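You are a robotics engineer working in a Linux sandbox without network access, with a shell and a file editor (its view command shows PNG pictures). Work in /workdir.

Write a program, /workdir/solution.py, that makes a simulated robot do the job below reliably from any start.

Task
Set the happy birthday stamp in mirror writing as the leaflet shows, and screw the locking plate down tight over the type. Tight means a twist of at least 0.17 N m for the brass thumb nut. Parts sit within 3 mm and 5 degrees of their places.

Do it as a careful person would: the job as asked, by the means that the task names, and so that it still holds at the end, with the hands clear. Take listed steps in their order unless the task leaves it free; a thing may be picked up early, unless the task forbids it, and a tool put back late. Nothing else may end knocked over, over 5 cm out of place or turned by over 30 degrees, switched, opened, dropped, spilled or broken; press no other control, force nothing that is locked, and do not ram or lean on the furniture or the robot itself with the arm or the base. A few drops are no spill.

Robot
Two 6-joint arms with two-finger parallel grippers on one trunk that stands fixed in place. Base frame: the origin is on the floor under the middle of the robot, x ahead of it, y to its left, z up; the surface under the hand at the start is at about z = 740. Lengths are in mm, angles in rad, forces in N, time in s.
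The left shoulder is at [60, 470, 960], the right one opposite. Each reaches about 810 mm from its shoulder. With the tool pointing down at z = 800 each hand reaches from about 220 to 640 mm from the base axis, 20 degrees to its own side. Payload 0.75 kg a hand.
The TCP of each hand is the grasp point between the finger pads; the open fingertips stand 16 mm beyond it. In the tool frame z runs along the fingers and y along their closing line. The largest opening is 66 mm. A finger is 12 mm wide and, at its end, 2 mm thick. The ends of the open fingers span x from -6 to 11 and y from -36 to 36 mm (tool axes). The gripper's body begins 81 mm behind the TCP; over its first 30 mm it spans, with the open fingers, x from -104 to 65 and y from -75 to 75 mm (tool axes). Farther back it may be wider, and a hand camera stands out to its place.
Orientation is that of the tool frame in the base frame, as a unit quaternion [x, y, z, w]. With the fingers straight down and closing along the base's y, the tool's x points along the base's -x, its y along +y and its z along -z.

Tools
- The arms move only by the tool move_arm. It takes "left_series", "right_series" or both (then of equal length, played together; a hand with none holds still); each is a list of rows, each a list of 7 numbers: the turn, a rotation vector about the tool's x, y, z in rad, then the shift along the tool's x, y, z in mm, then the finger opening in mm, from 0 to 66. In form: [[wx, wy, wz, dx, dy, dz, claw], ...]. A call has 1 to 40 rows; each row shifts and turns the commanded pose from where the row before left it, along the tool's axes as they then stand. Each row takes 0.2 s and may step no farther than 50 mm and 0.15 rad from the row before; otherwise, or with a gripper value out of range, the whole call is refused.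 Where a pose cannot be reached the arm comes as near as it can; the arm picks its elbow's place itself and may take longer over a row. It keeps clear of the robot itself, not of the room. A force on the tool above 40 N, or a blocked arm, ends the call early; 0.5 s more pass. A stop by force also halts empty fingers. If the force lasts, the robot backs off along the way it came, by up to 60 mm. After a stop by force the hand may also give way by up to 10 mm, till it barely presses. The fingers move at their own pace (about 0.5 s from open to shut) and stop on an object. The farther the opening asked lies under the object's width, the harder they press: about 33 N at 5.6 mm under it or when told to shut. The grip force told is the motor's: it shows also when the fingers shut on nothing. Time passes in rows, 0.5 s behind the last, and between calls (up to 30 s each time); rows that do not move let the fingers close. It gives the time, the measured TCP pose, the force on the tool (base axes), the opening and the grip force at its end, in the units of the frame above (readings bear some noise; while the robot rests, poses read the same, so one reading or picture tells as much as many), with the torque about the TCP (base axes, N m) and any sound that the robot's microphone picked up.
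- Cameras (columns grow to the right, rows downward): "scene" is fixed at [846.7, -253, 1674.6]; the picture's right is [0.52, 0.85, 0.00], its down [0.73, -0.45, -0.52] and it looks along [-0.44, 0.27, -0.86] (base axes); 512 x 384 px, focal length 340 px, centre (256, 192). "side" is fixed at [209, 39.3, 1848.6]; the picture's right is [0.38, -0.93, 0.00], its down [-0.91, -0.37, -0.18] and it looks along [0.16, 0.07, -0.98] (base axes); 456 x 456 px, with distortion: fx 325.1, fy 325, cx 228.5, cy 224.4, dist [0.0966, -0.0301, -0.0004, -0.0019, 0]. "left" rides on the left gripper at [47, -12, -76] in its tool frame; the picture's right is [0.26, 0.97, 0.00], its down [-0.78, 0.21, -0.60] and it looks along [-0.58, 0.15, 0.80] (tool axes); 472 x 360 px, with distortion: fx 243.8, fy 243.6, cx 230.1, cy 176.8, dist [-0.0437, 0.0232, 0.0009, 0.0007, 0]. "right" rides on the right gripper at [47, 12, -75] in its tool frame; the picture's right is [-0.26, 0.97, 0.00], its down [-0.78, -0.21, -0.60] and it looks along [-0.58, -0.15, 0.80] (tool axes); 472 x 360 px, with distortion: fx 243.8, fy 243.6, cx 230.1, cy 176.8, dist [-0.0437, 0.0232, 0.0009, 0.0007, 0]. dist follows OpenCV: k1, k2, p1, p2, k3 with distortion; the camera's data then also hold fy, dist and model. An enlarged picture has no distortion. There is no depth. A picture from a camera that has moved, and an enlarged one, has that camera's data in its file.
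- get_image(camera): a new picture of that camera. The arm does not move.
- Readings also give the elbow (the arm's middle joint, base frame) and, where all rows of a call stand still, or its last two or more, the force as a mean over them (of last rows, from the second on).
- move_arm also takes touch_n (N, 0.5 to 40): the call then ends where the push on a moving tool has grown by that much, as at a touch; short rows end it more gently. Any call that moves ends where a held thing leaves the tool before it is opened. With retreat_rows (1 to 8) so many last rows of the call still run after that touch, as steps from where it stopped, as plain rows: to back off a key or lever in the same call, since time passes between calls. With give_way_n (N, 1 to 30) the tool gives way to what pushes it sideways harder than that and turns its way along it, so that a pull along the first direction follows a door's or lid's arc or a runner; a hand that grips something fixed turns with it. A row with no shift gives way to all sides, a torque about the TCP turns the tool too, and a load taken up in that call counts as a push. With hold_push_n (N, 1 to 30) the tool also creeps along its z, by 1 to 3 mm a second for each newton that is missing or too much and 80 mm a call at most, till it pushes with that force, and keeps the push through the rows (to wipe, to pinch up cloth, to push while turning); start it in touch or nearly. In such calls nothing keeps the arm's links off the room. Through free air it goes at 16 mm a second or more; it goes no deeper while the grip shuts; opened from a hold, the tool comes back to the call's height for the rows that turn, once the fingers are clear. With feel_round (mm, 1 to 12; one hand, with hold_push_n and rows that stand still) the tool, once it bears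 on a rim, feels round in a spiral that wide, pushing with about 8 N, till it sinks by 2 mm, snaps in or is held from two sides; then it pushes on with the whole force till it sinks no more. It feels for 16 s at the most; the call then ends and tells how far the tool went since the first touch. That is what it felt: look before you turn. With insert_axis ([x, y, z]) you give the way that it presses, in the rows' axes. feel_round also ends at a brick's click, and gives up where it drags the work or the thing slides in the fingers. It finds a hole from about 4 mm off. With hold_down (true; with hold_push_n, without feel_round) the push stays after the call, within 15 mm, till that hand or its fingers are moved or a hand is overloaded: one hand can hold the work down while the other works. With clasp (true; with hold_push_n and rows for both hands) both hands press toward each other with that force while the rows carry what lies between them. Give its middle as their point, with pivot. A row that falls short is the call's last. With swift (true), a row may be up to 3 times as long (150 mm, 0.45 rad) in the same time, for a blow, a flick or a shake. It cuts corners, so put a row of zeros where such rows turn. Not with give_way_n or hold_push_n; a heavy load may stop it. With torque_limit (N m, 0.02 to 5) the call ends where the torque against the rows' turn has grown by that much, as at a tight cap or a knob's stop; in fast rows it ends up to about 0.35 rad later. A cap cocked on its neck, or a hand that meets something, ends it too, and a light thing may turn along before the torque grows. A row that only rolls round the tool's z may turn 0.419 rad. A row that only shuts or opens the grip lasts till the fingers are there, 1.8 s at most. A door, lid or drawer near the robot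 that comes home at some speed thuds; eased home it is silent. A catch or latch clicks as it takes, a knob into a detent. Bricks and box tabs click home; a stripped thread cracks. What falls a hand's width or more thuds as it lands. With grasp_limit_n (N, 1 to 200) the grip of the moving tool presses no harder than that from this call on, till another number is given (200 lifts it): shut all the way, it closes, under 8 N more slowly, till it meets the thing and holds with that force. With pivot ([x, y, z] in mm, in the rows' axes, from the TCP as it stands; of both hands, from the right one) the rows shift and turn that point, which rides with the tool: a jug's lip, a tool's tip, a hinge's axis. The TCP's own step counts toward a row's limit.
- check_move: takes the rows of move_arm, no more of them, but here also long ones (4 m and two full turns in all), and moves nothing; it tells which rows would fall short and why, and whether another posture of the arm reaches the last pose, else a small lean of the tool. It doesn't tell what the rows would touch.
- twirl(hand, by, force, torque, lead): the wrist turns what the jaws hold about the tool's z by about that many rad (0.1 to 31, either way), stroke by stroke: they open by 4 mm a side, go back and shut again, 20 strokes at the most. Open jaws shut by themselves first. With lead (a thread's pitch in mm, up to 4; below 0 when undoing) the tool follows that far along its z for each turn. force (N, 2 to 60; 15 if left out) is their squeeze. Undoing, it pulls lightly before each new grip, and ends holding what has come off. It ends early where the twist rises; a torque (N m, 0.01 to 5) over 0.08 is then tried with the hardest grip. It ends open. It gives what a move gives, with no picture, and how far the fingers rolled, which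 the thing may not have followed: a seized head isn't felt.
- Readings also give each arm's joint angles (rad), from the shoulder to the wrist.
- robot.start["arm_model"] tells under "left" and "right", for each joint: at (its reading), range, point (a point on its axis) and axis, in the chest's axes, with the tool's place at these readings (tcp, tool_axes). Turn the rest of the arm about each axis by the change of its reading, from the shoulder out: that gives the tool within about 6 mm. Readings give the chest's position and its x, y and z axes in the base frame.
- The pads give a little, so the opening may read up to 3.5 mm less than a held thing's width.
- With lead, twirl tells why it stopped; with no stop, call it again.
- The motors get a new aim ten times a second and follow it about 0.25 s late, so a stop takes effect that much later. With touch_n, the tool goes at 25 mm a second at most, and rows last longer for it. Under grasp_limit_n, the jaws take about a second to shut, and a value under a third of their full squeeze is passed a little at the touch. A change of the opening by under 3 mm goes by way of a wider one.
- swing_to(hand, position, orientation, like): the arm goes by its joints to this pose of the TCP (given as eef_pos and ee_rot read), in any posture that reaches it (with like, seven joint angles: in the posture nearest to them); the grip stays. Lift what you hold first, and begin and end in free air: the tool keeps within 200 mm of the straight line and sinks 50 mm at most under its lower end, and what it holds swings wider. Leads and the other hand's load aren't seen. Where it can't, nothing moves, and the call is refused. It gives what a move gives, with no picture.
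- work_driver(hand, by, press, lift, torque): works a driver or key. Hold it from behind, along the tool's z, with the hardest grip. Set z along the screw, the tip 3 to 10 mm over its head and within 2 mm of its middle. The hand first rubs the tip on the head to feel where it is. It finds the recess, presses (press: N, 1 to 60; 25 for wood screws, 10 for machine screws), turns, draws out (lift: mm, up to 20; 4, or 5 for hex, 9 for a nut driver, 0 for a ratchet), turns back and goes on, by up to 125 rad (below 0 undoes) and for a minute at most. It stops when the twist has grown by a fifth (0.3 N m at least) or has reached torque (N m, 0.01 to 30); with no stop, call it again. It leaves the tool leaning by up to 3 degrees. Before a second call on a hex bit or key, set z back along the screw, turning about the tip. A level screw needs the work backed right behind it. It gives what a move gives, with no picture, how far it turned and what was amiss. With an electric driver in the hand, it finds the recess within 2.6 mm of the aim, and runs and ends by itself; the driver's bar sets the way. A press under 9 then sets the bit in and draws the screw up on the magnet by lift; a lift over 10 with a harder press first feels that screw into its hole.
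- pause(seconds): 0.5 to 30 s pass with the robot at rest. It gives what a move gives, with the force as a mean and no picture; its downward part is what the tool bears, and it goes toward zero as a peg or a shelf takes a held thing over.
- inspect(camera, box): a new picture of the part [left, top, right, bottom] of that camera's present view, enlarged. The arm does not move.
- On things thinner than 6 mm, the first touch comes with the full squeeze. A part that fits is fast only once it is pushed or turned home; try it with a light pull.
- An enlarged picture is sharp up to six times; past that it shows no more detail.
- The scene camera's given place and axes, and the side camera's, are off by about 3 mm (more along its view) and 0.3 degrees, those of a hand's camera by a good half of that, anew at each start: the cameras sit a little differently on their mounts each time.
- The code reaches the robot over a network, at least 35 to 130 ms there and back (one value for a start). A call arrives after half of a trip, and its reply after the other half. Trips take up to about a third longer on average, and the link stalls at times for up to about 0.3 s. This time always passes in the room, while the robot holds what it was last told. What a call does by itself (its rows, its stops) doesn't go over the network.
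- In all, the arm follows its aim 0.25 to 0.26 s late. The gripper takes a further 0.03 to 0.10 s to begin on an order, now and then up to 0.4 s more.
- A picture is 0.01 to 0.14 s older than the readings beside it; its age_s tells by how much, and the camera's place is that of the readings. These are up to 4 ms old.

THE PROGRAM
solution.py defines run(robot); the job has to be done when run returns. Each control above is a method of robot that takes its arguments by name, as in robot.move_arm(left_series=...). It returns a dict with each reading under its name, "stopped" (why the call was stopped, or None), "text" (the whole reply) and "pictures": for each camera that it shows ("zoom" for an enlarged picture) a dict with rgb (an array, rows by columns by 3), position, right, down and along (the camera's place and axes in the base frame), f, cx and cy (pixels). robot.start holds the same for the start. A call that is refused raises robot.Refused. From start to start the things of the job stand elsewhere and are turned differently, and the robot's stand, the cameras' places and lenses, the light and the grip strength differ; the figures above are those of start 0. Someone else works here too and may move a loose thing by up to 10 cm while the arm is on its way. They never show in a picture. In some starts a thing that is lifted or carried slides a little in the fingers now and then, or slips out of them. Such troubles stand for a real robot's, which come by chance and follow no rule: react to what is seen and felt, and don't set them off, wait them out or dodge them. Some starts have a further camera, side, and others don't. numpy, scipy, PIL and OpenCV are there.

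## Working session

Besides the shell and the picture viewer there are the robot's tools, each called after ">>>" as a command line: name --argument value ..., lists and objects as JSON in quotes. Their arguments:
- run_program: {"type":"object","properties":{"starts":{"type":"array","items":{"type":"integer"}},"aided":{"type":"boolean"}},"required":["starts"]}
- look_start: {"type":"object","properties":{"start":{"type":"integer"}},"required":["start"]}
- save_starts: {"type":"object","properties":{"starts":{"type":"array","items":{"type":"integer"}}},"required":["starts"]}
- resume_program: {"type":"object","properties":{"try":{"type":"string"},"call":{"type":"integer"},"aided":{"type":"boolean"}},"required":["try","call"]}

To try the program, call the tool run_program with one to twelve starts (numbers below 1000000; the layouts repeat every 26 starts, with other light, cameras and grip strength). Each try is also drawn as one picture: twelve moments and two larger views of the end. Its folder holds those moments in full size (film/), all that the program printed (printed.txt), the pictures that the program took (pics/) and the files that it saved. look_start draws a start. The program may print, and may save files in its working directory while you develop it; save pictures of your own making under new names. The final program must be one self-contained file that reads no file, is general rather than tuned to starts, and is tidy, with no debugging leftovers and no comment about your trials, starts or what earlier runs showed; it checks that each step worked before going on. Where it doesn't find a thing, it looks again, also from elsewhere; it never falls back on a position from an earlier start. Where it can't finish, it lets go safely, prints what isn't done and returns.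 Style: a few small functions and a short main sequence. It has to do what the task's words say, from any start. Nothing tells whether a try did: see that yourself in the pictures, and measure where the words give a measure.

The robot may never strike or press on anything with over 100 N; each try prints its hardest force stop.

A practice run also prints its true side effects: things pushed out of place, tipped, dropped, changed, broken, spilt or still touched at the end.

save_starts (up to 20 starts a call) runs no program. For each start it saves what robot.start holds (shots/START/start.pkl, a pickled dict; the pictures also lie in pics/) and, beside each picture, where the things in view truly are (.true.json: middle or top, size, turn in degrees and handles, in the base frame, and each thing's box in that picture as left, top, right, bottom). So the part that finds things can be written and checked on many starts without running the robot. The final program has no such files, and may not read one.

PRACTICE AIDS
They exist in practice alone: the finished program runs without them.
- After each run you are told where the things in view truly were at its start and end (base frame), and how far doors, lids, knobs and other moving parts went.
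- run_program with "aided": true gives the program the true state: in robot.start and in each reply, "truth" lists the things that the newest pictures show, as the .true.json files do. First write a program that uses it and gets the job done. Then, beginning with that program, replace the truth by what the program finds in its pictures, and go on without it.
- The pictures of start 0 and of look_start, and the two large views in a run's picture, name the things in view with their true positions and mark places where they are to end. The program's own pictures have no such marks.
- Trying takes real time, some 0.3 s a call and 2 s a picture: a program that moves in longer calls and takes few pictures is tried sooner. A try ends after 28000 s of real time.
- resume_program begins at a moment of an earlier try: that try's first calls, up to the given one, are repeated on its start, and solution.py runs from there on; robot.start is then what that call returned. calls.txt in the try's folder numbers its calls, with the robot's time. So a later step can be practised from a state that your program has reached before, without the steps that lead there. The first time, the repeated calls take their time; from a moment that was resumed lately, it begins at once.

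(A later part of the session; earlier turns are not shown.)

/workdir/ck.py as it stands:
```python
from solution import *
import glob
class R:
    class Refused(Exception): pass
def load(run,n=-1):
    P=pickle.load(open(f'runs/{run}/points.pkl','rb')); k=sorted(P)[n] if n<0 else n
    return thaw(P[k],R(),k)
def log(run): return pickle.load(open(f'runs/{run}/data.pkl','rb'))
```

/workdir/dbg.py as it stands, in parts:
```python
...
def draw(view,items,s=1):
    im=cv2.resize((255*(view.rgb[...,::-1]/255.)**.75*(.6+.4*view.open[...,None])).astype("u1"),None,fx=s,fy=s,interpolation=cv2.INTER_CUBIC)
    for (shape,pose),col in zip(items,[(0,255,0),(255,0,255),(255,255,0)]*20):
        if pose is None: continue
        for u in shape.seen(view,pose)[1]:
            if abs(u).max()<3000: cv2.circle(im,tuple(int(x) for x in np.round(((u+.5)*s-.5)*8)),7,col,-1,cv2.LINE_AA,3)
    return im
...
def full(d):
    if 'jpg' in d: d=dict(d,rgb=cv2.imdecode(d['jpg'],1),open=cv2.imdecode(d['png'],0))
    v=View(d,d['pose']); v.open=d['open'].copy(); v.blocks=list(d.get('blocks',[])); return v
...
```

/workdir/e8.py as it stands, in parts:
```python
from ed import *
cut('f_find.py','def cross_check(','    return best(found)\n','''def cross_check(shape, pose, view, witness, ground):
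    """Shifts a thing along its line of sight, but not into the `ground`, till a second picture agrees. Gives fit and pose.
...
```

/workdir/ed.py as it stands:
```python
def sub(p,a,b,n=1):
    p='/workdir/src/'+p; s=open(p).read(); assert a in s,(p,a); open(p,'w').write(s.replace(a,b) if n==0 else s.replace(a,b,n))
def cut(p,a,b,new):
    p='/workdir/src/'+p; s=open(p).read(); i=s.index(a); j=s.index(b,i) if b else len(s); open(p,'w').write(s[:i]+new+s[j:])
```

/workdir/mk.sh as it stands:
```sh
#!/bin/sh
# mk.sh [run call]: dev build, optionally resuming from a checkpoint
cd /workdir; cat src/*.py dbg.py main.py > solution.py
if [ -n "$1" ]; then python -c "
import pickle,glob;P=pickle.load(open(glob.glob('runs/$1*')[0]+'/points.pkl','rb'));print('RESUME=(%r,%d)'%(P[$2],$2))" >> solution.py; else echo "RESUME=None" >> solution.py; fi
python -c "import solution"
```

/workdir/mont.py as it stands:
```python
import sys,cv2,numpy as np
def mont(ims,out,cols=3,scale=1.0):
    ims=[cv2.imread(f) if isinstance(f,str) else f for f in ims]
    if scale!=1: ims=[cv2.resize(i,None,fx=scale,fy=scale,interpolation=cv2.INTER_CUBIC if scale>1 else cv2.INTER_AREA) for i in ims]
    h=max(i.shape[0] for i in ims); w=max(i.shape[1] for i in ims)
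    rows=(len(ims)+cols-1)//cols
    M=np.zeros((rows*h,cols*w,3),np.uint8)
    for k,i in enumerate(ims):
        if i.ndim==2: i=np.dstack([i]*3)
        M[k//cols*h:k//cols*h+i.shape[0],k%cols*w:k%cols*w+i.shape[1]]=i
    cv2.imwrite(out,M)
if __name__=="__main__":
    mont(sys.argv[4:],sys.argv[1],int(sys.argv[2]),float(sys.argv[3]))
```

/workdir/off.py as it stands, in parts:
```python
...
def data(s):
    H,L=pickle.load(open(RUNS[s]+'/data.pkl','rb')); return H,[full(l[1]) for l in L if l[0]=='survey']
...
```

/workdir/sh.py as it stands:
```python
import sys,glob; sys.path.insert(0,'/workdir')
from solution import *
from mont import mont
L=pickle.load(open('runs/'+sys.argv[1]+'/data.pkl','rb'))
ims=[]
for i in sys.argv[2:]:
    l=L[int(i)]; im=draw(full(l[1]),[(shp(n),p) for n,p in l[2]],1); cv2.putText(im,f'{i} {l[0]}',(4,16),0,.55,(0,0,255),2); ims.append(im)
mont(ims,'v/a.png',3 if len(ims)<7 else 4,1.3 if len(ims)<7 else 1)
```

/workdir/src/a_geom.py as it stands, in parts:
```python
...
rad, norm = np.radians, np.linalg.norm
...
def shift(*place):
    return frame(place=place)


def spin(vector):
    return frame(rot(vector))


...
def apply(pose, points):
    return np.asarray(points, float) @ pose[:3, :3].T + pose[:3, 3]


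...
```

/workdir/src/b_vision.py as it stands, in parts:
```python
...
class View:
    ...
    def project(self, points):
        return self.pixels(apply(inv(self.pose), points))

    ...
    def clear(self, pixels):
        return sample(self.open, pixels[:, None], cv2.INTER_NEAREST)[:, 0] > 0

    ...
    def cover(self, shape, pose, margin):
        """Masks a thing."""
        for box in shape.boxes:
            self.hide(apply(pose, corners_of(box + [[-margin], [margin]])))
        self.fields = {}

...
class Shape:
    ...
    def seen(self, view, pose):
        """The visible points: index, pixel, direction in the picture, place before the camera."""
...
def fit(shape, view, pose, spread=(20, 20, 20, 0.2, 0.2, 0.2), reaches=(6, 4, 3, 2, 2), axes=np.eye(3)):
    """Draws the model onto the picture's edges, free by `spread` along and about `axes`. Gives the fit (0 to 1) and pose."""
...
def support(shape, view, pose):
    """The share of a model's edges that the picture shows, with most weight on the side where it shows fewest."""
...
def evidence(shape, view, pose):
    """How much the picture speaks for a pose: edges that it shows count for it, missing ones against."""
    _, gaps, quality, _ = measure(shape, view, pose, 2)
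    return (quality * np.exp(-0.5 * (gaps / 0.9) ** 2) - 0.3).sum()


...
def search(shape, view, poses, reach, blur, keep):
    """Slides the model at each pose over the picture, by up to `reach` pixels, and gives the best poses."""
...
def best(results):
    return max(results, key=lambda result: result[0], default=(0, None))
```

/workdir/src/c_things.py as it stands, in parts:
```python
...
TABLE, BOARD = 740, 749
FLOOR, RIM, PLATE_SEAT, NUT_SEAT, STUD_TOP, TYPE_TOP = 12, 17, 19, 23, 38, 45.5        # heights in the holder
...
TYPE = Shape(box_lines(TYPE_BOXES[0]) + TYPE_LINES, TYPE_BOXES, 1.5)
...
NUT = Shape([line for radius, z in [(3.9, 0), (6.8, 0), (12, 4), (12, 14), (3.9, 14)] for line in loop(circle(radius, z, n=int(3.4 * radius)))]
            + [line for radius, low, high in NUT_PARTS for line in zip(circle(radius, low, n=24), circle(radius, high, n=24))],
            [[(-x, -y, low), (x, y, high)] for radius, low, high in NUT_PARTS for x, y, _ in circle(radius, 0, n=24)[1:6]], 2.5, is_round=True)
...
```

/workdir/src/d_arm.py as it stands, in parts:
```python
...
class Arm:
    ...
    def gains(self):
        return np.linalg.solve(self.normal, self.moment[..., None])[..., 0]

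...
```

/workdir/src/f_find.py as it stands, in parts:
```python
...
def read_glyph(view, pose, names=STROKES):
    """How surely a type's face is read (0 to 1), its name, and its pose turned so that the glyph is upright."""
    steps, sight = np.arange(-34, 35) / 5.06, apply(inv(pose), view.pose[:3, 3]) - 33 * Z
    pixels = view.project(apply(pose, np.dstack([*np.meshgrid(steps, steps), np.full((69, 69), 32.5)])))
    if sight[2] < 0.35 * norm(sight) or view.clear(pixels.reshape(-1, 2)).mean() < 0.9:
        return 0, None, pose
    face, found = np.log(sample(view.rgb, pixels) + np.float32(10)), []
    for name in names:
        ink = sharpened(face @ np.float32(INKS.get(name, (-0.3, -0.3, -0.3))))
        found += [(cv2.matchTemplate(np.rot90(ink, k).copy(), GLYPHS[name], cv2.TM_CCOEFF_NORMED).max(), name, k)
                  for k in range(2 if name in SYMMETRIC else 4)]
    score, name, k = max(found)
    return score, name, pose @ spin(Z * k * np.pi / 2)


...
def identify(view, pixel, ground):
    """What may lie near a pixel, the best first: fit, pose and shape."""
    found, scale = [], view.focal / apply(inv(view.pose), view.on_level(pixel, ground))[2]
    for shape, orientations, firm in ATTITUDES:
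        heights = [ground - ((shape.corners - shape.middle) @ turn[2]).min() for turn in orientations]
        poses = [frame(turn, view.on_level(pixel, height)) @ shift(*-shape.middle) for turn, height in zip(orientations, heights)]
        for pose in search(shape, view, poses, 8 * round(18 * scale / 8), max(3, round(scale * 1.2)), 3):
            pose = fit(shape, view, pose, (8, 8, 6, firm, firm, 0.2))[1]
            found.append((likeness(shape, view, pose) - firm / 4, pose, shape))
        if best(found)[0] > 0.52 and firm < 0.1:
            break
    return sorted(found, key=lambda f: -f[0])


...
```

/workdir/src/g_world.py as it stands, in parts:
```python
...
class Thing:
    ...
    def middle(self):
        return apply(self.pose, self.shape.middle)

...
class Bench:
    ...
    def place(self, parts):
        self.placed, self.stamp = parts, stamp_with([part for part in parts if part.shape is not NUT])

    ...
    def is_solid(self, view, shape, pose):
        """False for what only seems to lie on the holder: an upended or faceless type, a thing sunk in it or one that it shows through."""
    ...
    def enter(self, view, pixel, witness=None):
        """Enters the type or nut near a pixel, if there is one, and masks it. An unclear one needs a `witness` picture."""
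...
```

View /workdir/v/a.png

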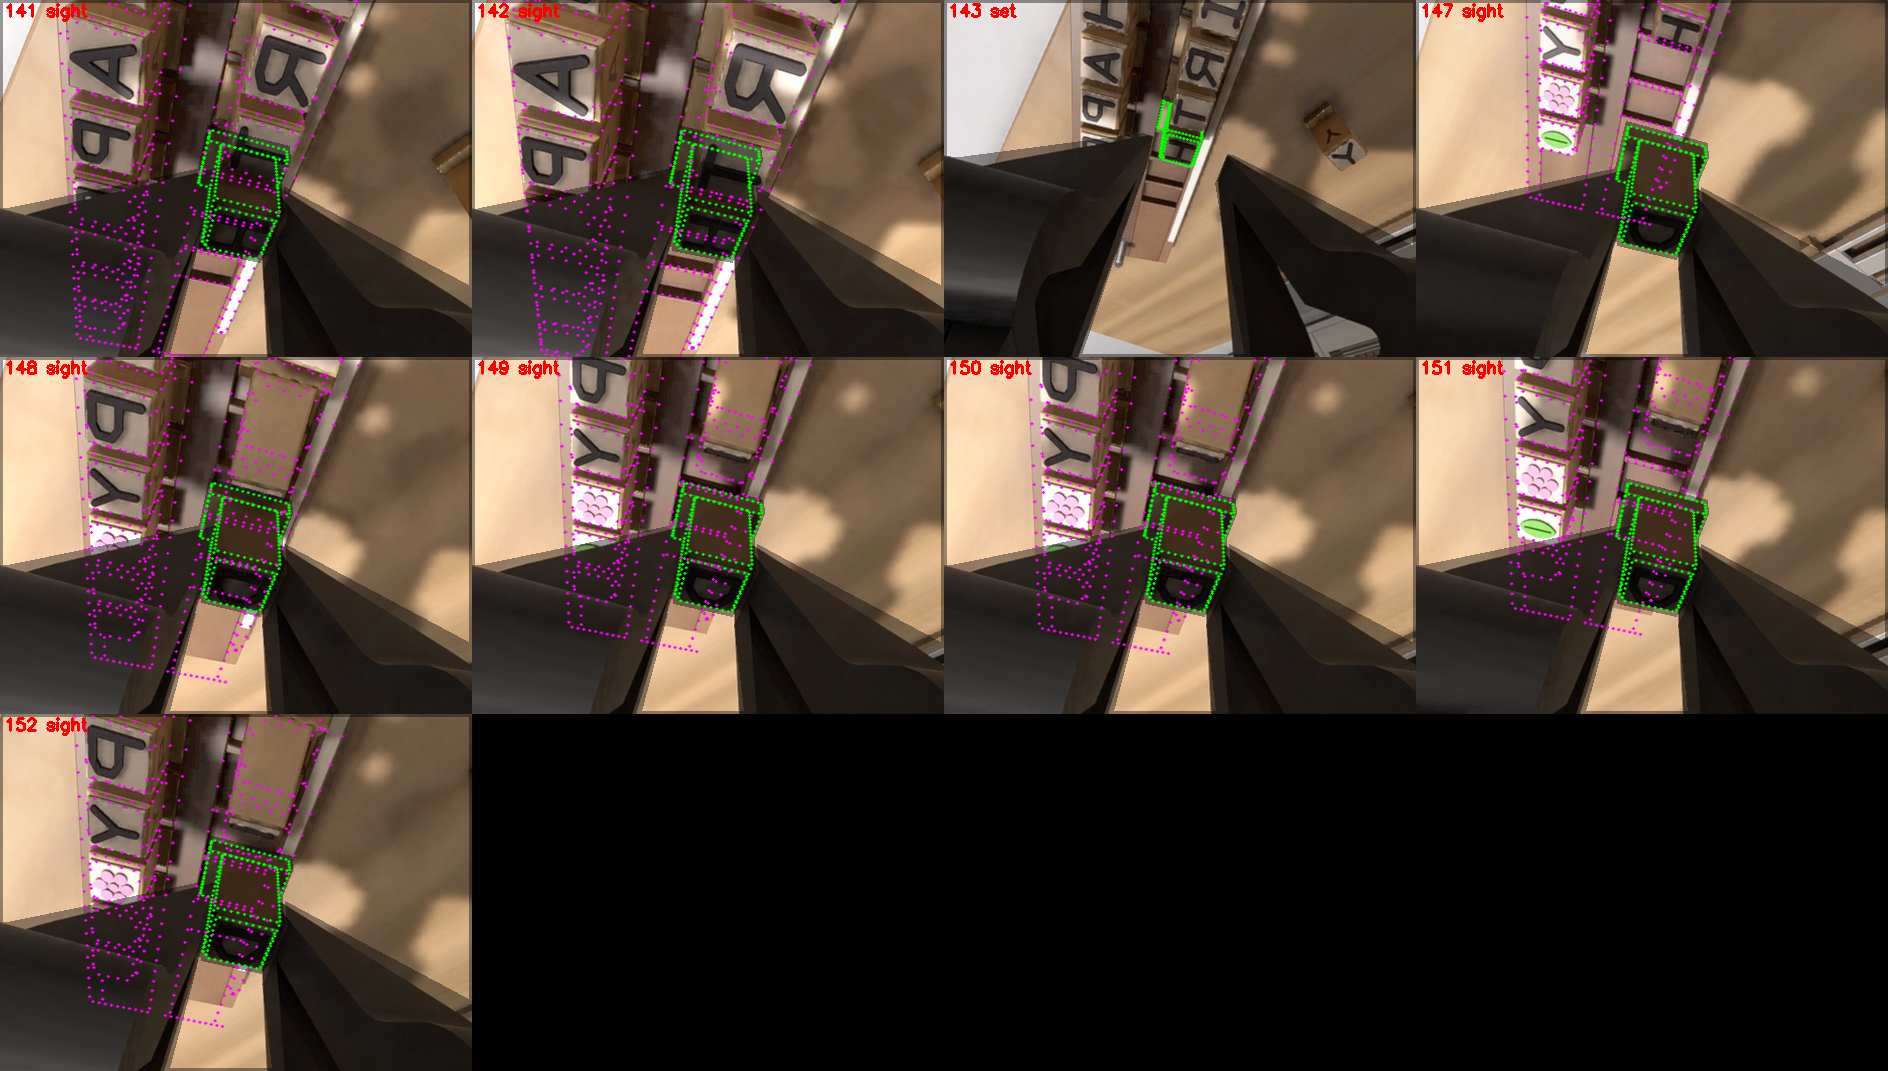

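```bash
cd /workdir && cat > an70.py <<'EOF'
from ck import *
import sys
L=log(sys.argv[1]); b=load(sys.argv[1])
for a in b.arms: print(a.name,'offset',a.offset*1e3,'gains',a.gains().T*1e3, 'limits',a.limits)
np.set_printoptions(precision=3)
for i in range(int(sys.argv[2]),int(sys.argv[3])):
    l=L[i]
    if l[0]=='sight': print(i,l[4],l[5],(l[6]-l[5])*1e3)
EOF
python an70.py 041_start21 138 160; grep -n "" runs/041_start21/calls.txt | sed -n '421,450p' | cut -c1-260
```

```text
right offset [  6.2    2.09  -2.01  12.59  -1.81 -23.33] gains [[ 0.   13.38  6.43 35.9  24.08  0.  ]
 [ 4.54  7.96  4.28 -0.17  1.69  5.63]] limits [[-3.05 -1.82  0.03 -3.05 -1.83 -3.05]
 [ 3.05  1.22  3.11  3.05  2.2   3.05]]
left offset [-19.28  10.87  -4.4   12.11  37.88 -13.84] gains [[ 0.   13.46  6.29 35.91 24.52  0.  ]
 [ 4.85 11.9   9.65  1.86  2.89  5.78]] limits [[-3.05 -1.82  0.03 -3.05 -1.83 -3.05]
 [ 3.05  1.22  3.11  3.05  2.2   3.05]]
140 left [ 1.012  1.011  0.667  0.007  1.265 -0.113] [ -5.205 -18.923  -6.432  -1.61   -5.047   7.272]
141 left [ 1.011  1.018  0.77   0.005  1.154 -0.113] [ -5.427  -6.065  -6.865  -1.892  -3.52  -10.707]
142 left [ 1.011  1.042  0.759  0.003  1.131 -0.126] [ -5.427 -12.479   4.135  -1.093  -1.215  -3.703]
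146 left [ 1.012  1.15   0.387  0.014  1.401 -0.126] [  3.162  -6.827 -28.32    4.363   2.697  -2.505]
147 left [ 1.009  1.15   0.335  0.017  1.361 -0.129] [  0.    -18.987 -23.814   4.22    3.851  -2.   ]
148 left [ 1.009  1.183  0.41   0.023  1.323 -0.133] [ -1.826  20.882 -32.02    0.905  14.694  -3.84 ]
149 left [ 1.009  1.169  0.394  0.019  1.332 -0.126] [  0.64   24.946 -35.34   -0.219  11.877   5.023]
150 left [ 1.009  1.173  0.391  0.017  1.335 -0.122] [  1.441  17.917 -32.35   -0.531   6.393   5.497]
151 left [ 1.009  1.173  0.372  0.016  1.328 -0.119] [  1.34   32.638 -13.327  -0.077   4.489   3.102]
152 left [ 1.009  1.182  0.398  0.016  1.328 -0.12 ] [  0.779   6.129 -20.062   4.393   9.082 -10.235]
153 left [ 1.009  1.176  0.38   0.017  1.333 -0.126] [  1.334  28.545 -21.32    2.173  10.453  -2.41 ]
154 left [ 1.009  1.169  0.375  0.017  1.342 -0.131] [  0.816  21.365 -16.349   1.781   0.811  -1.624]
155 left [ 1.009  1.175  0.391  0.019  1.335 -0.136] [  0.721  12.346 -32.346   0.092  12.624  -2.109]
156 left [ 1.009  1.154  0.337  0.019  1.37  -0.131] [  0.316  31.731  21.649   1.558 -23.559   4.15 ]
157 left [ 1.009  1.171  0.382  0.023  1.351 -0.129] [ 0.09  -0.35  -4.069 -1.167 -6.389  2.48 ]
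158 left [ 1.009  1.168  0.351  0.019  1.354 -0.126] [ 0.729 21.037  7.663 -0.92  -9.02   3.224]
421:421 880.3 s inspect
422:422 887.4 s move_arm
423:423 887.5 s inspect
424:424 890.7 s move_arm
425:425 891.6 s swing_to
426:426 891.7 s inspect
427:427 894.1 s move_arm
428:428 894.2 s inspect
429:429 896.2 s move_arm
430:430 896.3 s inspect
431:431 898.4 s move_arm
432:432 898.5 s inspect
433:433 900.5 s move_arm
434:434 900.6 s inspect
435:435 902.6 s move_arm
436:436 902.6 s inspect
437:437 904.6 s move_arm
438:438 904.7 s inspect
439:439 906.7 s move_arm
440:440 906.8 s inspect
441:441 908.8 s move_arm
442:442 908.9 s inspect
443:443 910.7 s move_arm
444:444 910.8 s inspect
445:445 913.0 s move_arm
446:446 913.1 s inspect
447:447 915.2 s move_arm
448:448 915.3 s inspect
449:449 917.4 s move_arm
450:450 919.7 s move_arm
```

```bash
cd /workdir && cat > an71.py <<'EOF'
from ck import *
import sys
rows=[]
for r in sorted(glob.glob('runs/03[59]_*')+glob.glob('runs/04*')):
    try: L=pickle.load(open(r+'/data.pkl','rb'))
    except Exception as e: continue
    for i,l in enumerate(L):
        if l[0]=='sight' and len(l)>7: rows.append((r[5:],i,l[2][0][0],l[4],l[5],l[6]))
pickle.dump(rows,open('sights.pkl','wb'))
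np.set_printoptions(precision=3)
print(len(rows))
for r in rows:
    if r[4][1]>1.10 or r[4][2]<0.45: print(r[0],r[1],r[2],r[3],r[4][[1,2,4]],((r[5]-r[4])[[1,2,4]]*1e3).round())
EOF
python an71.py | cut -c1-110 | head -150
```

```text
3936
035_start13 121 TYPE left [1.148 0.536 1.227] [-22.  13. -18.]
035_start13 122 TYPE left [1.131 0.592 1.194] [-37.  -7.   3.]
035_start13 123 TYPE left [1.143 0.585 1.196] [-21.  -0.  -4.]
035_start14 72 TYPE left [1.11  0.597 1.285] [-11. -12.  -2.]
035_start14 73 TYPE left [1.124 0.593 1.265] [-15.  -8.  -2.]
035_start14 78 TYPE right [1.115 0.616 1.206] [ -8. -19.   1.]
035_start14 79 TYPE right [1.136 0.604 1.182] [-16.  -7.   8.]
035_start16 57 TYPE left [1.121 0.585 1.169] [-28.  22. -16.]
035_start16 58 TYPE left [1.131 0.599 1.154] [-21.   8.  -5.]
035_start16 79 TYPE right [1.108 0.632 1.325] [-26.  26. -23.]
035_start2 51 TYPE left [1.141 0.529 1.382] [-19.   6. -10.]
035_start2 52 TYPE left [1.147 0.538 1.37 ] [-16.  -3.  -8.]
035_start2 56 TYPE left [1.108 0.463 1.421] [  7. -44.  18.]
035_start2 57 TYPE left [1.126 0.565 1.309] [  2. -34.  16.]
035_start2 58 TYPE left [1.141 0.545 1.306] [ -2. -14.   8.]
035_start2 59 TYPE left [1.148 0.525 1.34 ] [ -4. -27.  13.]
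035_start2 60 TYPE left [1.154 0.531 1.326] [ -2. -33.  15.]
035_start2 113 TYPE left [1.115 0.579 1.44 ] [-11.  -9.   5.]
035_start2 114 TYPE left [1.126 0.586 1.433] [-10. -16.   9.]
035_start4 44 TYPE left [1.176 0.368 1.517] [-32.  20. -17.]
035_start4 45 TYPE left [1.147 0.494 1.401] [-11. -12.  -0.]
035_start4 46 TYPE left [1.161 0.503 1.395] [ -3. -28.   6.]
035_start4 47 TYPE left [1.178 0.504 1.374] [ -2. -29.  17.]
035_start4 57 TYPE left [1.15  0.417 1.347] [ -3. -18.   9.]
035_start4 58 TYPE left [1.201 0.435 1.302] [-11.  -7.   1.]
035_start4 59 TYPE left [1.213 0.449 1.286] [ -6. -21.  13.]
035_start4 133 TYPE right [1.11  0.644 1.147] [ -6. -13.   1.]
035_start5 80 TYPE right [1.103 0.518 1.401] [-15. -15.   0.]
035_start5 81 TYPE right [1.105 0.637 1.276] [-10. -11.   5.]
035_start5 82 TYPE right [1.112 0.644 1.262] [ -8. -18.   8.]
035_start7 110 TYPE left [1.105 0.639 1.269] [-16.   5.  -5.]
035_start8 42 TYPE left [1.112 0.66  1.124] [-12.  -7.   0.]
035_start8 183 TYPE left [1.15  0.4   1.405] [ -8. -21.   1.]
035_start8 184 TYPE left [1.131 0.572 1.234] [-38.  -1.  -6.]
035_start8 185 TYPE left [1.129 0.595 1.215] [ -8. -24.   6.]
035_start9 80 TYPE left [1.114 0.483 1.37 ] [ -6. -33.  10.]
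035_start9 81 TYPE left [1.138 0.552 1.274] [-13.  -4.  -1.]
035_start9 82 TYPE left [1.152 0.553 1.265] [-13.  -5.   2.]
039_start14 69 TYPE left [1.121 0.562 1.316] [-10. -22.   7.]
039_start14 70 TYPE left [1.141 0.55  1.319] [-14. -10.  -1.]
039_start14 142 TYPE left [1.115 0.613 1.487] [-11. -12.   6.]
039_start2 96 TYPE right [1.126 0.606 1.353] [ -6. -27.  16.]
039_start2 97 TYPE right [1.141 0.599 1.351] [ -9. -20.  11.]
039_start27 40 TYPE left [1.145 0.442 1.354] [-21.  -2.  -3.]
039_start27 41 TYPE left [1.155 0.545 1.244] [ -8. -11.   4.]
039_start27 42 TYPE left [1.176 0.531 1.237] [-17.   3.  -1.]
039_start27 49 TYPE right [1.19 0.38 1.26] [ -1. -29.  14.]
039_start27 50 TYPE right [1.223 0.415 1.189] [ 21. -64.  29.]
039_start27 51 TYPE right [1.237 0.4   1.197] [  9. -49.  18.]
039_start27 52 TYPE right [1.227 0.424 1.178] [ 21. -73.  34.]
039_start27 53 TYPE right [1.237 0.412 1.19 ] [-28.   2. -12.]
039_start27 54 TYPE right [1.227 0.464 1.134] [  9. -50.  25.]
039_start27 55 TYPE right [1.239 0.426 1.18 ] [ -3. -31.  14.]
039_start27 56 TYPE right [1.23  0.45  1.148] [ 13. -55.  28.]
039_start27 57 TYPE right [1.225 0.468 1.134] [ 24. -73.  38.]
039_start27 144 TYPE left [1.114 0.569 1.333] [-3.  1.  3.]
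039_start27 145 TYPE left [1.101 0.62  1.302] [-29. -14.  13.]
039_start27 246 TYPE left [1.105 0.634 1.302] [ -6. -12.  11.]
039_start27 272 TYPE left [1.101 0.627 1.311] [-3. -8.  5.]
039_start27 276 TYPE left [1.103 0.621 1.33 ] [-23.  10. -16.]
039_start27 277 TYPE left [1.103 0.623 1.304] [-13.   8.  -5.]
039_start27 279 TYPE left [1.101 0.628 1.302] [-7. 14. -9.]
039_start27 301 TYPE left [1.11  0.476 1.459] [-17. -11.  -4.]
039_start27 302 TYPE left [1.101 0.592 1.335] [-31.   8.  -8.]
039_start27 303 TYPE left [1.101 0.6   1.332] [-34.   7.  -9.]
039_start27 305 TYPE left [1.115 0.599 1.321] [-6.  9. -6.]
039_start27 307 TYPE left [1.114 0.6   1.316] [-15.  21. -11.]
039_start27 308 TYPE left [1.101 0.614 1.316] [-43.  14. -11.]
039_start27 309 TYPE left [1.105 0.616 1.309] [-10.  12.  -7.]
039_start27 311 TYPE left [1.101 0.625 1.3  ] [-12.   9.  -9.]
039_start27 313 TYPE left [1.107 0.616 1.288] [-9.  7.  4.]
039_start27 317 TYPE left [1.112 0.473 1.457] [-16. -11.  -4.]
039_start27 318 TYPE left [1.107 0.6   1.325] [-8. -9.  5.]
039_start27 319 TYPE left [1.122 0.581 1.328] [-8. 10. -4.]
039_start27 320 TYPE left [1.105 0.599 1.323] [-32.  -2.  -0.]
039_start27 321 TYPE left [1.117 0.592 1.325] [-3.  5. -5.]
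039_start27 322 TYPE left [1.105 0.6   1.325] [-39.  11. -10.]
039_start27 323 TYPE left [1.114 0.6   1.312] [-8. 11. -3.]
039_start27 324 TYPE left [1.107 0.602 1.326] [-41.  11. -16.]
039_start27 325 TYPE left [1.112 0.604 1.3  ] [-8.  9. -1.]
039_start27 326 TYPE left [1.108 0.599 1.321] [-37.   4. -10.]
039_start27 327 TYPE left [1.115 0.599 1.295] [-7.  4.  4.]
039_start27 328 TYPE left [1.115 0.585 1.319] [-32.  -7.   2.]
039_start27 329 TYPE left [1.131 0.569 1.319] [-10.   9.  -5.]
039_start27 333 TYPE left [1.152 0.393 1.503] [ -3. -38.  14.]
039_start27 334 TYPE left [1.155 0.503 1.382] [ -6. -18.  11.]
039_start27 335 TYPE left [1.18  0.463 1.398] [-17.  22.  -8.]
039_start27 336 TYPE left [1.159 0.501 1.388] [-40.   1.  -8.]
039_start27 337 TYPE left [1.164 0.497 1.37 ] [-12.   5.   1.]
039_start27 338 TYPE left [1.147 0.522 1.365] [-40.   3.  -2.]
039_start27 339 TYPE left [1.152 0.522 1.354] [-9.  3.  5.]
039_start27 340 TYPE left [1.136 0.539 1.358] [-37.   4.  -9.]
039_start27 341 TYPE left [1.143 0.539 1.337] [-5.  4.  3.]
039_start27 342 TYPE left [1.129 0.55  1.342] [-28. -11.   8.]
039_start27 343 TYPE left [1.143 0.538 1.342] [-2.  1.  4.]
039_start27 344 TYPE left [1.133 0.552 1.342] [-37.  -3.   1.]
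039_start27 345 TYPE left [1.145 0.536 1.342] [-14.  13.  -4.]
039_start27 349 TYPE left [1.14  0.431 1.459] [ -8. -32.  15.]
039_start27 350 TYPE left [1.147 0.532 1.347] [-11.  -8.   9.]
039_start27 351 TYPE left [1.159 0.517 1.354] [-10.   7.  -0.]
039_start27 352 TYPE left [1.148 0.531 1.351] [-42.   9.  -6.]
039_start27 353 TYPE left [1.154 0.527 1.344] [-13.  13.  -5.]
039_start27 354 TYPE left [1.143 0.546 1.339] [-45.  10.  -6.]
039_start27 355 TYPE left [1.145 0.543 1.332] [-14.  13.  -2.]
039_start27 356 TYPE left [1.138 0.55  1.335] [-39.   3.  -1.]
039_start27 357 TYPE left [1.145 0.546 1.332] [-10.   7.   1.]
039_start27 358 TYPE left [1.136 0.552 1.333] [-40.   8.  -3.]
039_start27 359 TYPE left [1.148 0.538 1.335] [-14.  22.  -6.]
039_start27 360 TYPE left [1.138 0.543 1.344] [-41.  15. -14.]
039_start27 361 TYPE left [1.145 0.545 1.316] [-9. 13.  5.]
039_start27 365 TYPE left [1.155 0.372 1.491] [ -7. -17.  14.]
039_start27 366 TYPE left [1.145 0.532 1.354] [-17.  -4.   4.]
039_start27 367 TYPE left [1.15  0.525 1.351] [-12.   3.   2.]
039_start27 368 TYPE left [1.15  0.522 1.361] [-18.   0.  -2.]
039_start27 369 TYPE left [1.152 0.522 1.347] [-11.   0.   5.]
039_start27 370 TYPE left [1.14  0.531 1.349] [-33.  -4.   7.]
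039_start27 371 TYPE left [1.15  0.524 1.356] [-3.  3.  3.]
039_start27 372 TYPE left [1.15 0.52 1.36] [-39.  -0.   1.]
039_start27 373 TYPE left [1.154 0.518 1.351] [-10.   2.   6.]
039_start27 374 TYPE left [1.147 0.525 1.353] [-43.   9.  -3.]
039_start27 375 TYPE left [1.147 0.531 1.339] [-8.  3. 10.]
039_start27 376 TYPE left [1.138 0.546 1.339] [-16.  -2.   3.]
039_start27 377 TYPE left [1.15  0.527 1.34 ] [-17.  17.   0.]
039_start27 397 TYPE left [1.152 0.41  1.475] [ -1. -55.  27.]
039_start27 398 TYPE left [1.161 0.504 1.382] [-12. -14.  -3.]
039_start27 399 TYPE left [1.162 0.504 1.354] [ -4. -14.   8.]
039_start27 400 TYPE left [1.157 0.513 1.379] [-11. -16.  -5.]
039_start27 401 TYPE left [1.164 0.501 1.351] [-9. -4.  4.]
039_start27 402 TYPE left [1.155 0.501 1.381] [ -1. -19.   5.]
039_start27 403 TYPE left [1.168 0.494 1.37 ] [  3. -12.   4.]
039_start27 404 TYPE left [1.152 0.518 1.367] [ -4. -22.   8.]
039_start27 405 TYPE left [1.154 0.524 1.346] [  5. -28.  17.]
039_start27 406 TYPE left [1.148 0.522 1.365] [-28. -17.   6.]
039_start27 407 TYPE left [1.164 0.503 1.361] [-6.  2. -1.]
039_start27 408 TYPE left [1.166 0.482 1.388] [-38.   9. -11.]
039_start27 409 TYPE left [1.161 0.51  1.353] [  6. -19.  18.]
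039_start27 466 TYPE left [1.129 0.485 1.457] [ 5. 18. -1.]
039_start27 467 TYPE left [1.15  0.445 1.482] [ 6. 13.  5.]
039_start27 468 TYPE left [1.155 0.44  1.497] [ 2. 34. -8.]
039_start27 469 TYPE left [1.196 0.363 1.569] [-8. -8.  5.]
039_start27 470 TYPE left [1.237 0.278 1.613] [-24. -11.   3.]
039_start27 484 TYPE left [1.124 0.553 1.344] [  2. -39.  12.]
039_start27 485 TYPE left [1.185 0.429 1.41 ] [ -8. -18.  -3.]
039_start27 486 TYPE left [1.225 0.349 1.45 ] [-19.   6. -16.]
039_start27 513 TYPE left [1.108 0.597 1.194] [ 11. -21.   2.]
039_start27 514 TYPE left [1.141 0.532 1.23 ] [ -2.   4. -14.]
039_start27 515 TYPE left [1.152 0.513 1.234] [ 10. -24.   3.]
039_start27 516 TYPE left [1.204 0.414 1.281] [ -6.   2. -12.]
039_start27 517 TYPE left [1.204 0.422 1.265] [ 25. -68.  34.]
```

```bash
cd /workdir && python sh.py 041_start21 160 164 165 166 167 171 172 173 174 175 176 177
```

```text
(no output)
```

View /workdir/v/a.png

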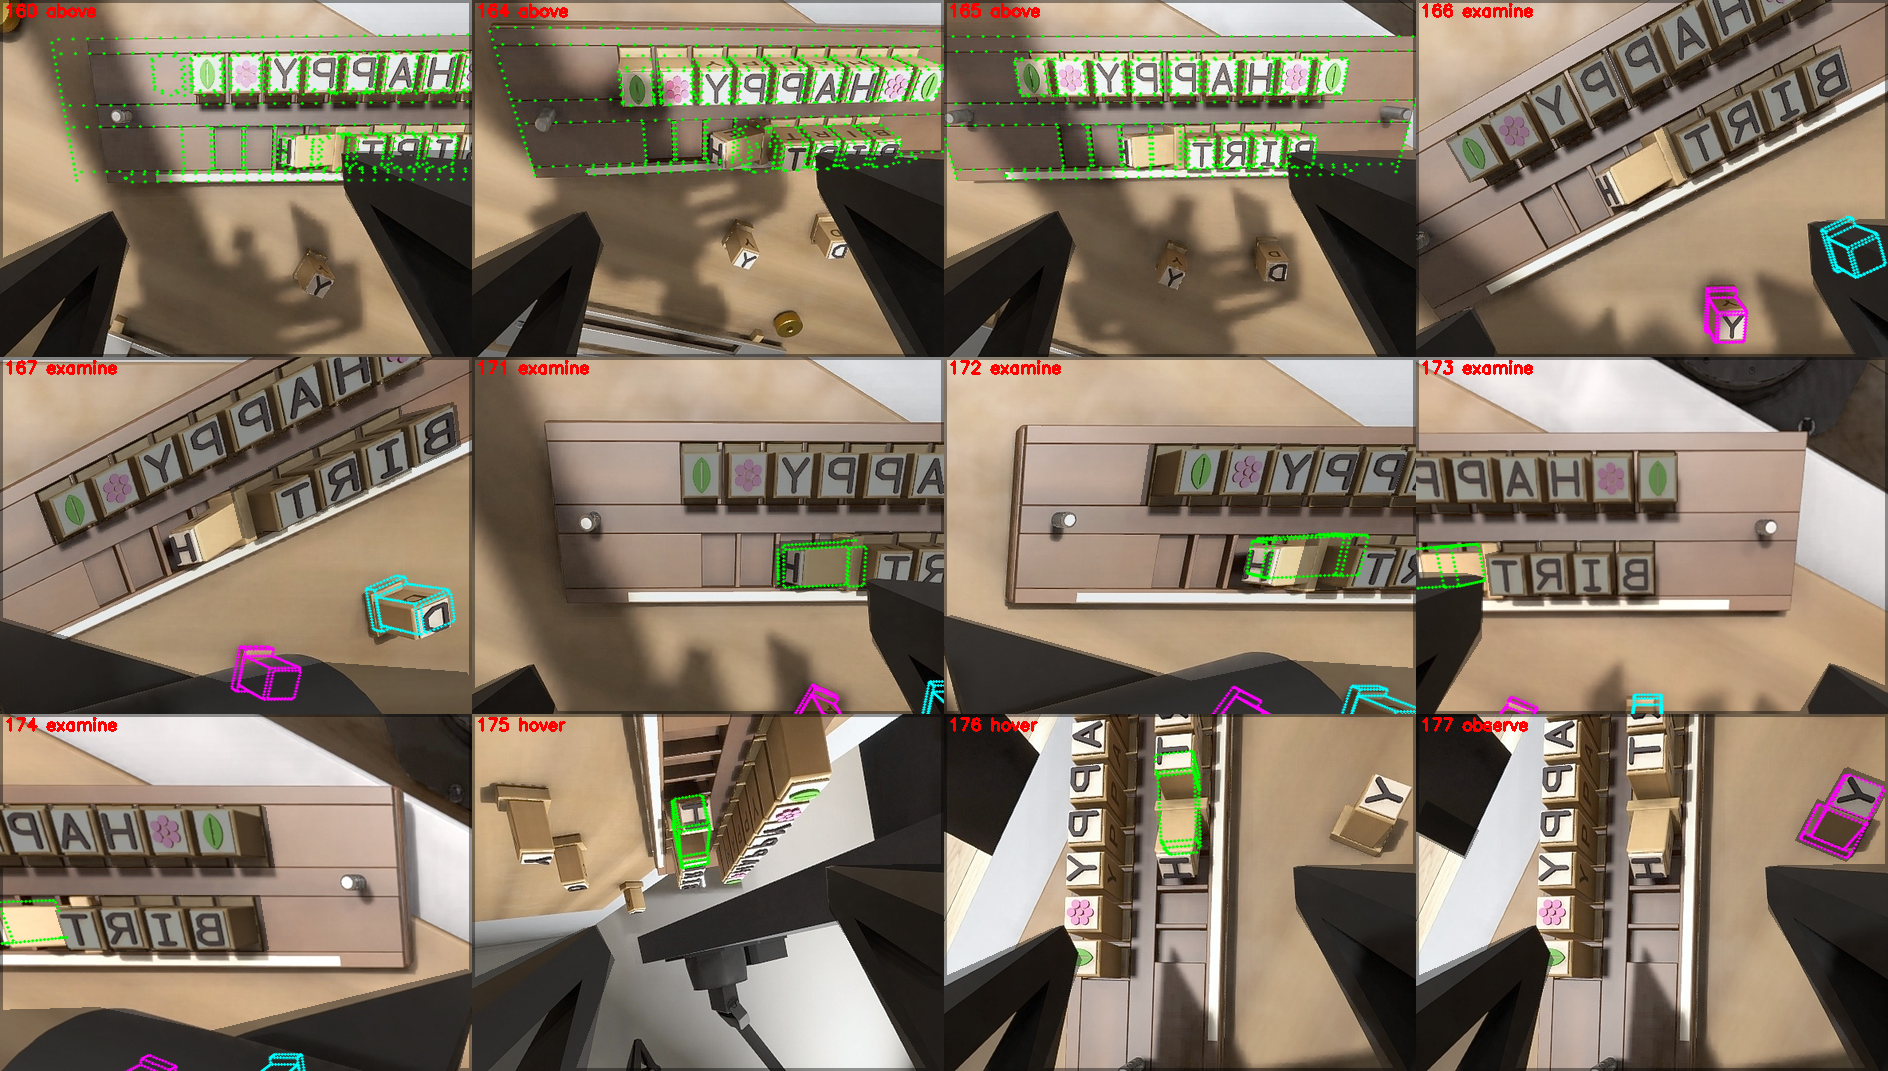

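```bash
cd /workdir && cat > an72.py <<'EOF'
from ck import *
from mont import mont
L=log('041_start21'); b=load('041_start21')
ims=[]
for i in (166,167,171,172,165,176):
    v=full(L[i][1]); H=v.blocks[0][0] if v.blocks else b.holder
    res=[]
    for tilt in (35,45,55,65,75):
        p=H@shift(-8.4-7,-16.8,FLOOR)@spin(-Y*rad(tilt))@shift(7,0,0)
        for q in search(TYPE,v,[p],16,3,1):
            s,q=fit(TYPE,v,q,(8,8,6,.2,.2,.2))
            res.append((support(TYPE,v,q),q,s))
    s,q,f=best(res)
    print(i,'support',round(s,2),'fit',round(f,2),'ev',round(evidence(TYPE,v,q)),'tilt',np.degrees(np.arccos(q[2,2])).round(),apply(q,TYPE.middle).round(),read_glyph(v,q)[:2], 'solid',b.is_solid(v,TYPE,q), 'open',v.clear(TYPE.seen(v,q)[1]).mean())
    ims.append(draw(v,[(TYPE,q)],1))
    px=v.project(apply(q,TYPE.middle))
    print('    ',[(round(s,2),'N' if sh is NUT else 'T',np.degrees(np.arccos(p[2,2])).round()) for s,p,sh in identify(v,px,BOARD+RIM)[:8]])
mont(ims,'v/a.png',3,1.3)
EOF
python an72.py 2>&1 | sed 's/np.float64//g; s/np.float32//g'
```

```text
166 support 0.62 fit 0.76 ev 83 tilt 57.0 [392. -42. 777.] ((0.5374212), 'H') solid True open 0.9148936170212766
     [((0.57), 'T', (90.0)), ((0.53), 'T', (90.0)), ((0.4), 'T', (98.0)), ((0.3), 'T', (1.0)), ((0.26), 'T', (1.0)), ((0.25), 'N', (0.0)), ((0.25), 'N', (180.0)), ((0.24), 'T', (1.0))]
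167 support 0.3 fit 0.49 ev 40 tilt 55.0 [395. -49. 782.] ((0.41645294), 'I') solid True open 0.9285714285714286
     [((0.53), 'T', (2.0)), ((0.27), 'T', (1.0)), ((0.2), 'T', (2.0))]
171 support 0.16 fit 0.5 ev 23 tilt 62.0 [394. -57. 771.] ((0.2734216), 'B') solid False open 0.6727272727272727
     [((0.75), 'T', (173.0)), ((0.75), 'T', (173.0)), ((0.52), 'T', (90.0)), ((0.5), 'T', (90.0)), ((0.44), 'T', (2.0)), ((0.4), 'T', (154.0)), ((0.38), 'T', (2.0)), ((0.38), 'T', (70.0))]
172 support 0.35 fit 0.42 ev 21 tilt 39.0 [401. -55. 781.] ((0.2937086), 'flower') solid True open 1.0
     [((0.52), 'T', (155.0)), ((0.45), 'T', (22.0)), ((0.45), 'T', (151.0)), ((0.38), 'T', (90.0)), ((0.37), 'T', (0.0)), ((0.34), 'T', (114.0)), ((0.34), 'N', (123.0)), ((0.33), 'T', (1.0))]
165 support 0.68 fit 0.72 ev 83 tilt 62.0 [393. -43. 778.] ((0.47497776), 'H') solid True open 1.0
     [((0.52), 'T', (90.0)), ((0.47), 'T', (90.0)), ((0.39), 'T', (90.0)), ((0.32), 'T', (0.0)), ((0.29), 'T', (1.0)), ((0.27), 'T', (2.0)), ((0.22), 'N', (0.0)), ((0.18), 'N', (180.0))]
176 support 0.62 fit 0.73 ev 80 tilt 62.0 [394. -43. 775.] ((0.660091), 'H') solid True open 1.0
     [((0.41), 'T', (23.0)), ((0.34), 'T', (160.0)), ((0.32), 'T', (25.0)), ((0.32), 'T', (157.0)), ((0.3), 'T', (157.0)), ((0.3), 'T', (26.0)), ((0.29), 'N', (70.0)), ((0.29), 'T', (90.0))]
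```

View /workdir/v/a.png

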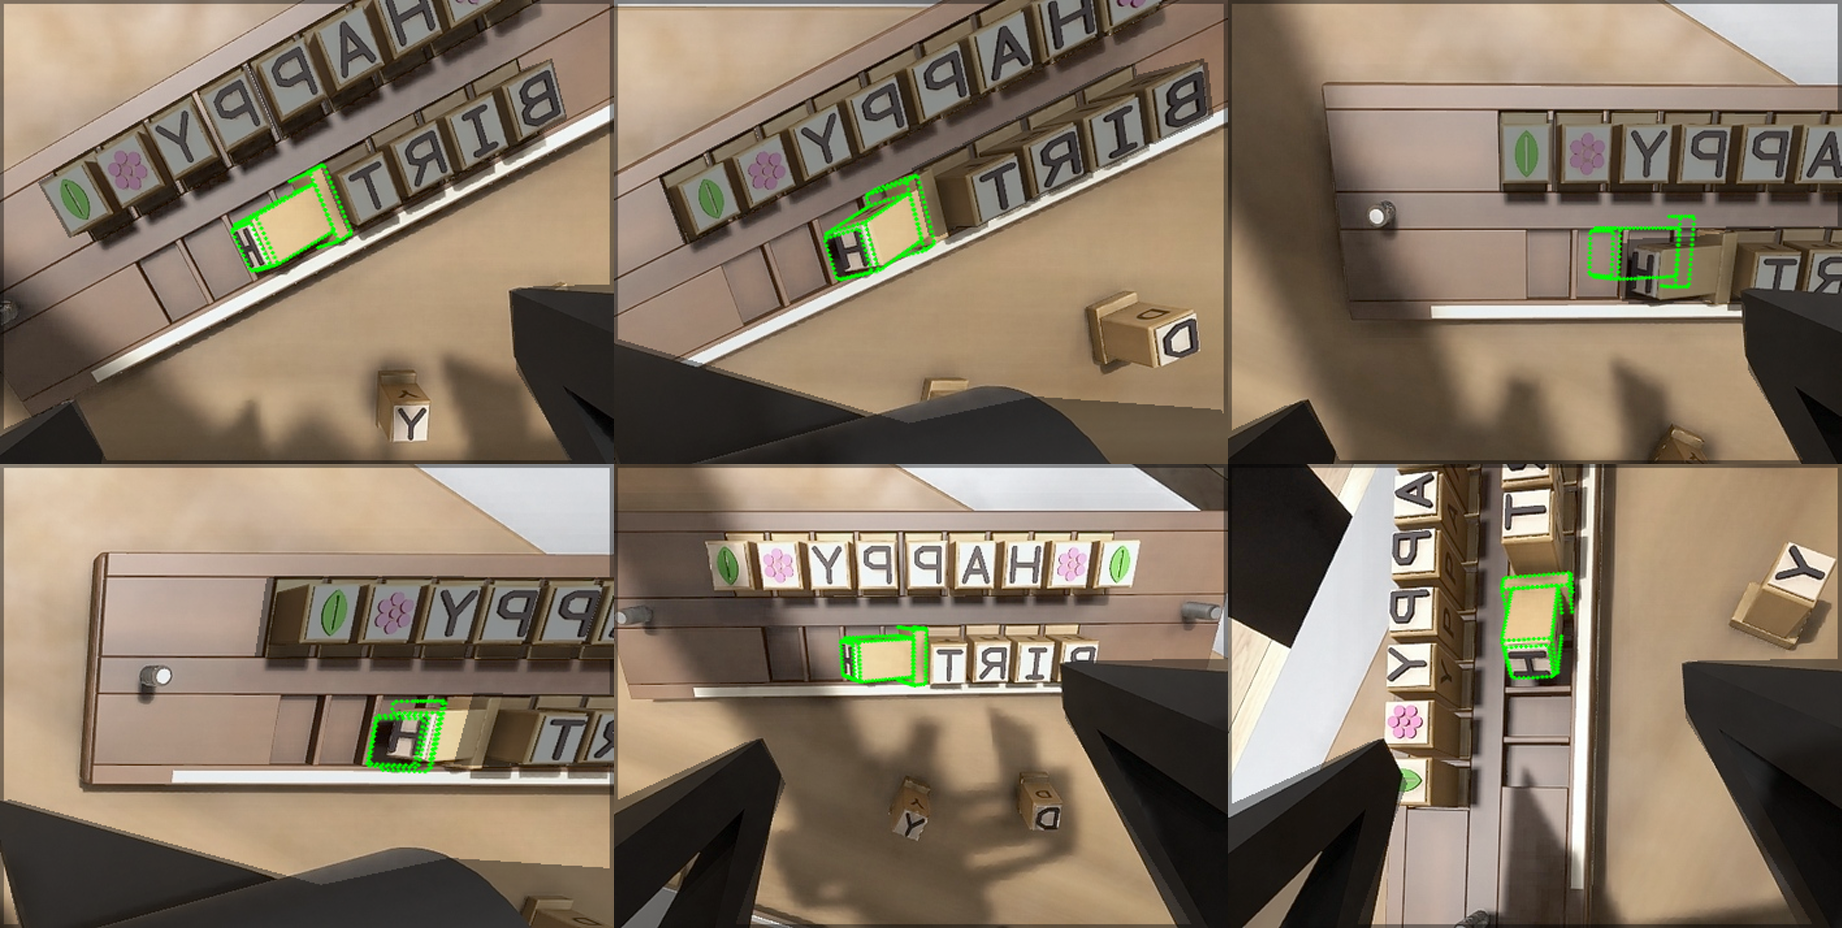

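```bash
cd /workdir && cat > p44.py <<'EOF'
from ed import *
sub('f_find.py','''        if best(found)[0] > 0.52 and firm < 0.1:
''','''        if best(found)[0] > 0.52 and firm < 0.1 and ground <= BOARD:
''')
sub('f_find.py','''    return sorted(found, key=lambda f: -f[0])
''','''    upended = [f for f in found if f[2] is TYPE and f[1][2, 2] < -0.55 and ground > BOARD]
    return sorted((f for f in found if not any(f is other for other in upended)), key=lambda f: -f[0])
''')
EOF
python p44.py && ./mk.sh && cat > an73.py <<'EOF'
from ck import *
from mont import mont
L=log('041_start21'); b=load('041_start21')
print([(i,l[0]) for i,l in enumerate(L) if l[0]=='examine'])
b.place([p for p in b.placed if abs(p.pose[0,3]+8.4)+abs(p.pose[1,3]+16.8)>1])
ims=[]
for i in (166,168,171,182):
  for pt in ([390,-36,778],[400,-59,771],[387,-32,771]):
    v,w=full(L[i][1]),full(L[i+1][1]); b.holder=v.blocks[0][0]
    for u in (v,w):
        u.open[:]=np.pad(np.ones(u.size[::-1]-6,'u1'),3)&(cv2.blur(u.rgb,(9,9)).max(2)>45)
        for part in b.placed: u.cover(part.shape,u.blocks[0][0]@part.pose,0.5)
    b.things=[]; t=time.time()
    r=b.enter(v,v.project(np.array(pt,float)),w)
    print(i,pt,r,TEXT[-1],[(t.name,t.middle().round(),np.degrees(np.arccos(t.pose[2,2])).round()) for t in b.things],round(time.time()-t,1))
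    ims.append(draw(v,[(TYPE,t.pose) for t in b.things],1))
mont(ims,'v/a.png',3,1)
EOF
python an73.py 2>&1 | sed 's/np.float64//g; s/np.float32//g'
```

```text
[(166, 'examine'), (167, 'examine'), (168, 'examine'), (169, 'examine'), (171, 'examine'), (172, 'examine'), (173, 'examine'), (174, 'examine'), (179, 'examine'), (180, 'examine'), (182, 'examine'), (183, 'examine'), (184, 'examine'), (185, 'examine'), (189, 'examine'), (190, 'examine'), (191, 'examine'), (192, 'examine'), (199, 'examine'), (200, 'examine'), (201, 'examine'), (202, 'examine'), (205, 'examine'), (206, 'examine'), (229, 'examine'), (230, 'examine'), (274, 'examine'), (275, 'examine'), (326, 'examine'), (327, 'examine'), (328, 'examine'), (329, 'examine'), (330, 'examine'), (331, 'examine'), (332, 'examine'), (333, 'examine')]
166 [390, -36, 778] False [0 t0 c745]   witness 0.35 T91 0.25 T92 0.33 T66 0.30 T97 0.27 T32 0.22 T76 [391. -35. 759.] [] 3.5
166 [400, -59, 771] False [0 t0 c745]   witness 0.24 T92 0.38 T88 0.31 T72 0.34 T2 0.28 T98 0.31 T55 [401. -59. 759.] [] 3.5
166 [387, -32, 771] False [0 t0 c745]   witness 0.32 T90 0.26 T115 0.34 T66 0.24 T93 0.23 T76 0.27 T5 [387. -31. 759.] [] 3.4
168 [390, -36, 778] False [0 t0 c745]   witness 0.23 T98 0.28 T68 0.23 T90 0.23 T92 0.33 T52 0.26 T31 [390. -32. 759.] [] 3.7
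168 [400, -59, 771] False [0 t0 c745]   witness 0.36 T2 0.36 T94 0.26 T91 0.30 T68 0.32 T24 0.35 T1 [400. -58. 759.] [] 3.9
168 [387, -32, 771] False [0 t0 c745]   witness 0.27 T72 0.25 T99 0.22 T87 0.30 T3 0.23 T26 0.22 N93 [387. -29. 759.] [] 4.0
171 [390, -36, 778] False [0 t0 c745]   witness 0.28 T49 0.22 T80 0.28 T71 0.37 T115 0.06 T2 0.32 T5 [390. -30. 759.] [] 3.9
171 [400, -59, 771] False [0 t0 c745]   witness 0.44 T97 0.51 T91 0.30 N91 0.39 T3 0.28 N91 0.36 T99 [401. -56. 759.] [] 3.4
171 [387, -32, 771] False [0 t0 c745]   witness 0.25 T69 0.20 T51 0.18 T119 0.24 T53 [387. -28. 759.] [] 3.5
182 [390, -36, 778] False [0 t0 c745]   witness 0.30 T52 0.24 T77 0.38 T99 0.20 T101 [391. -30. 759.] [] 3.5
182 [400, -59, 771] False [0 t0 c745]   witness 0.39 T92 0.25 N90 0.28 T71 0.33 T101 0.29 T76 0.39 T1 [401. -56. 759.] [] 3.3
182 [387, -32, 771] False [0 t0 c745]   witness 0.23 T70 0.28 T51 0.19 T118 0.21 T101 0.32 T114 [387. -28. 759.] [] 3.3
```

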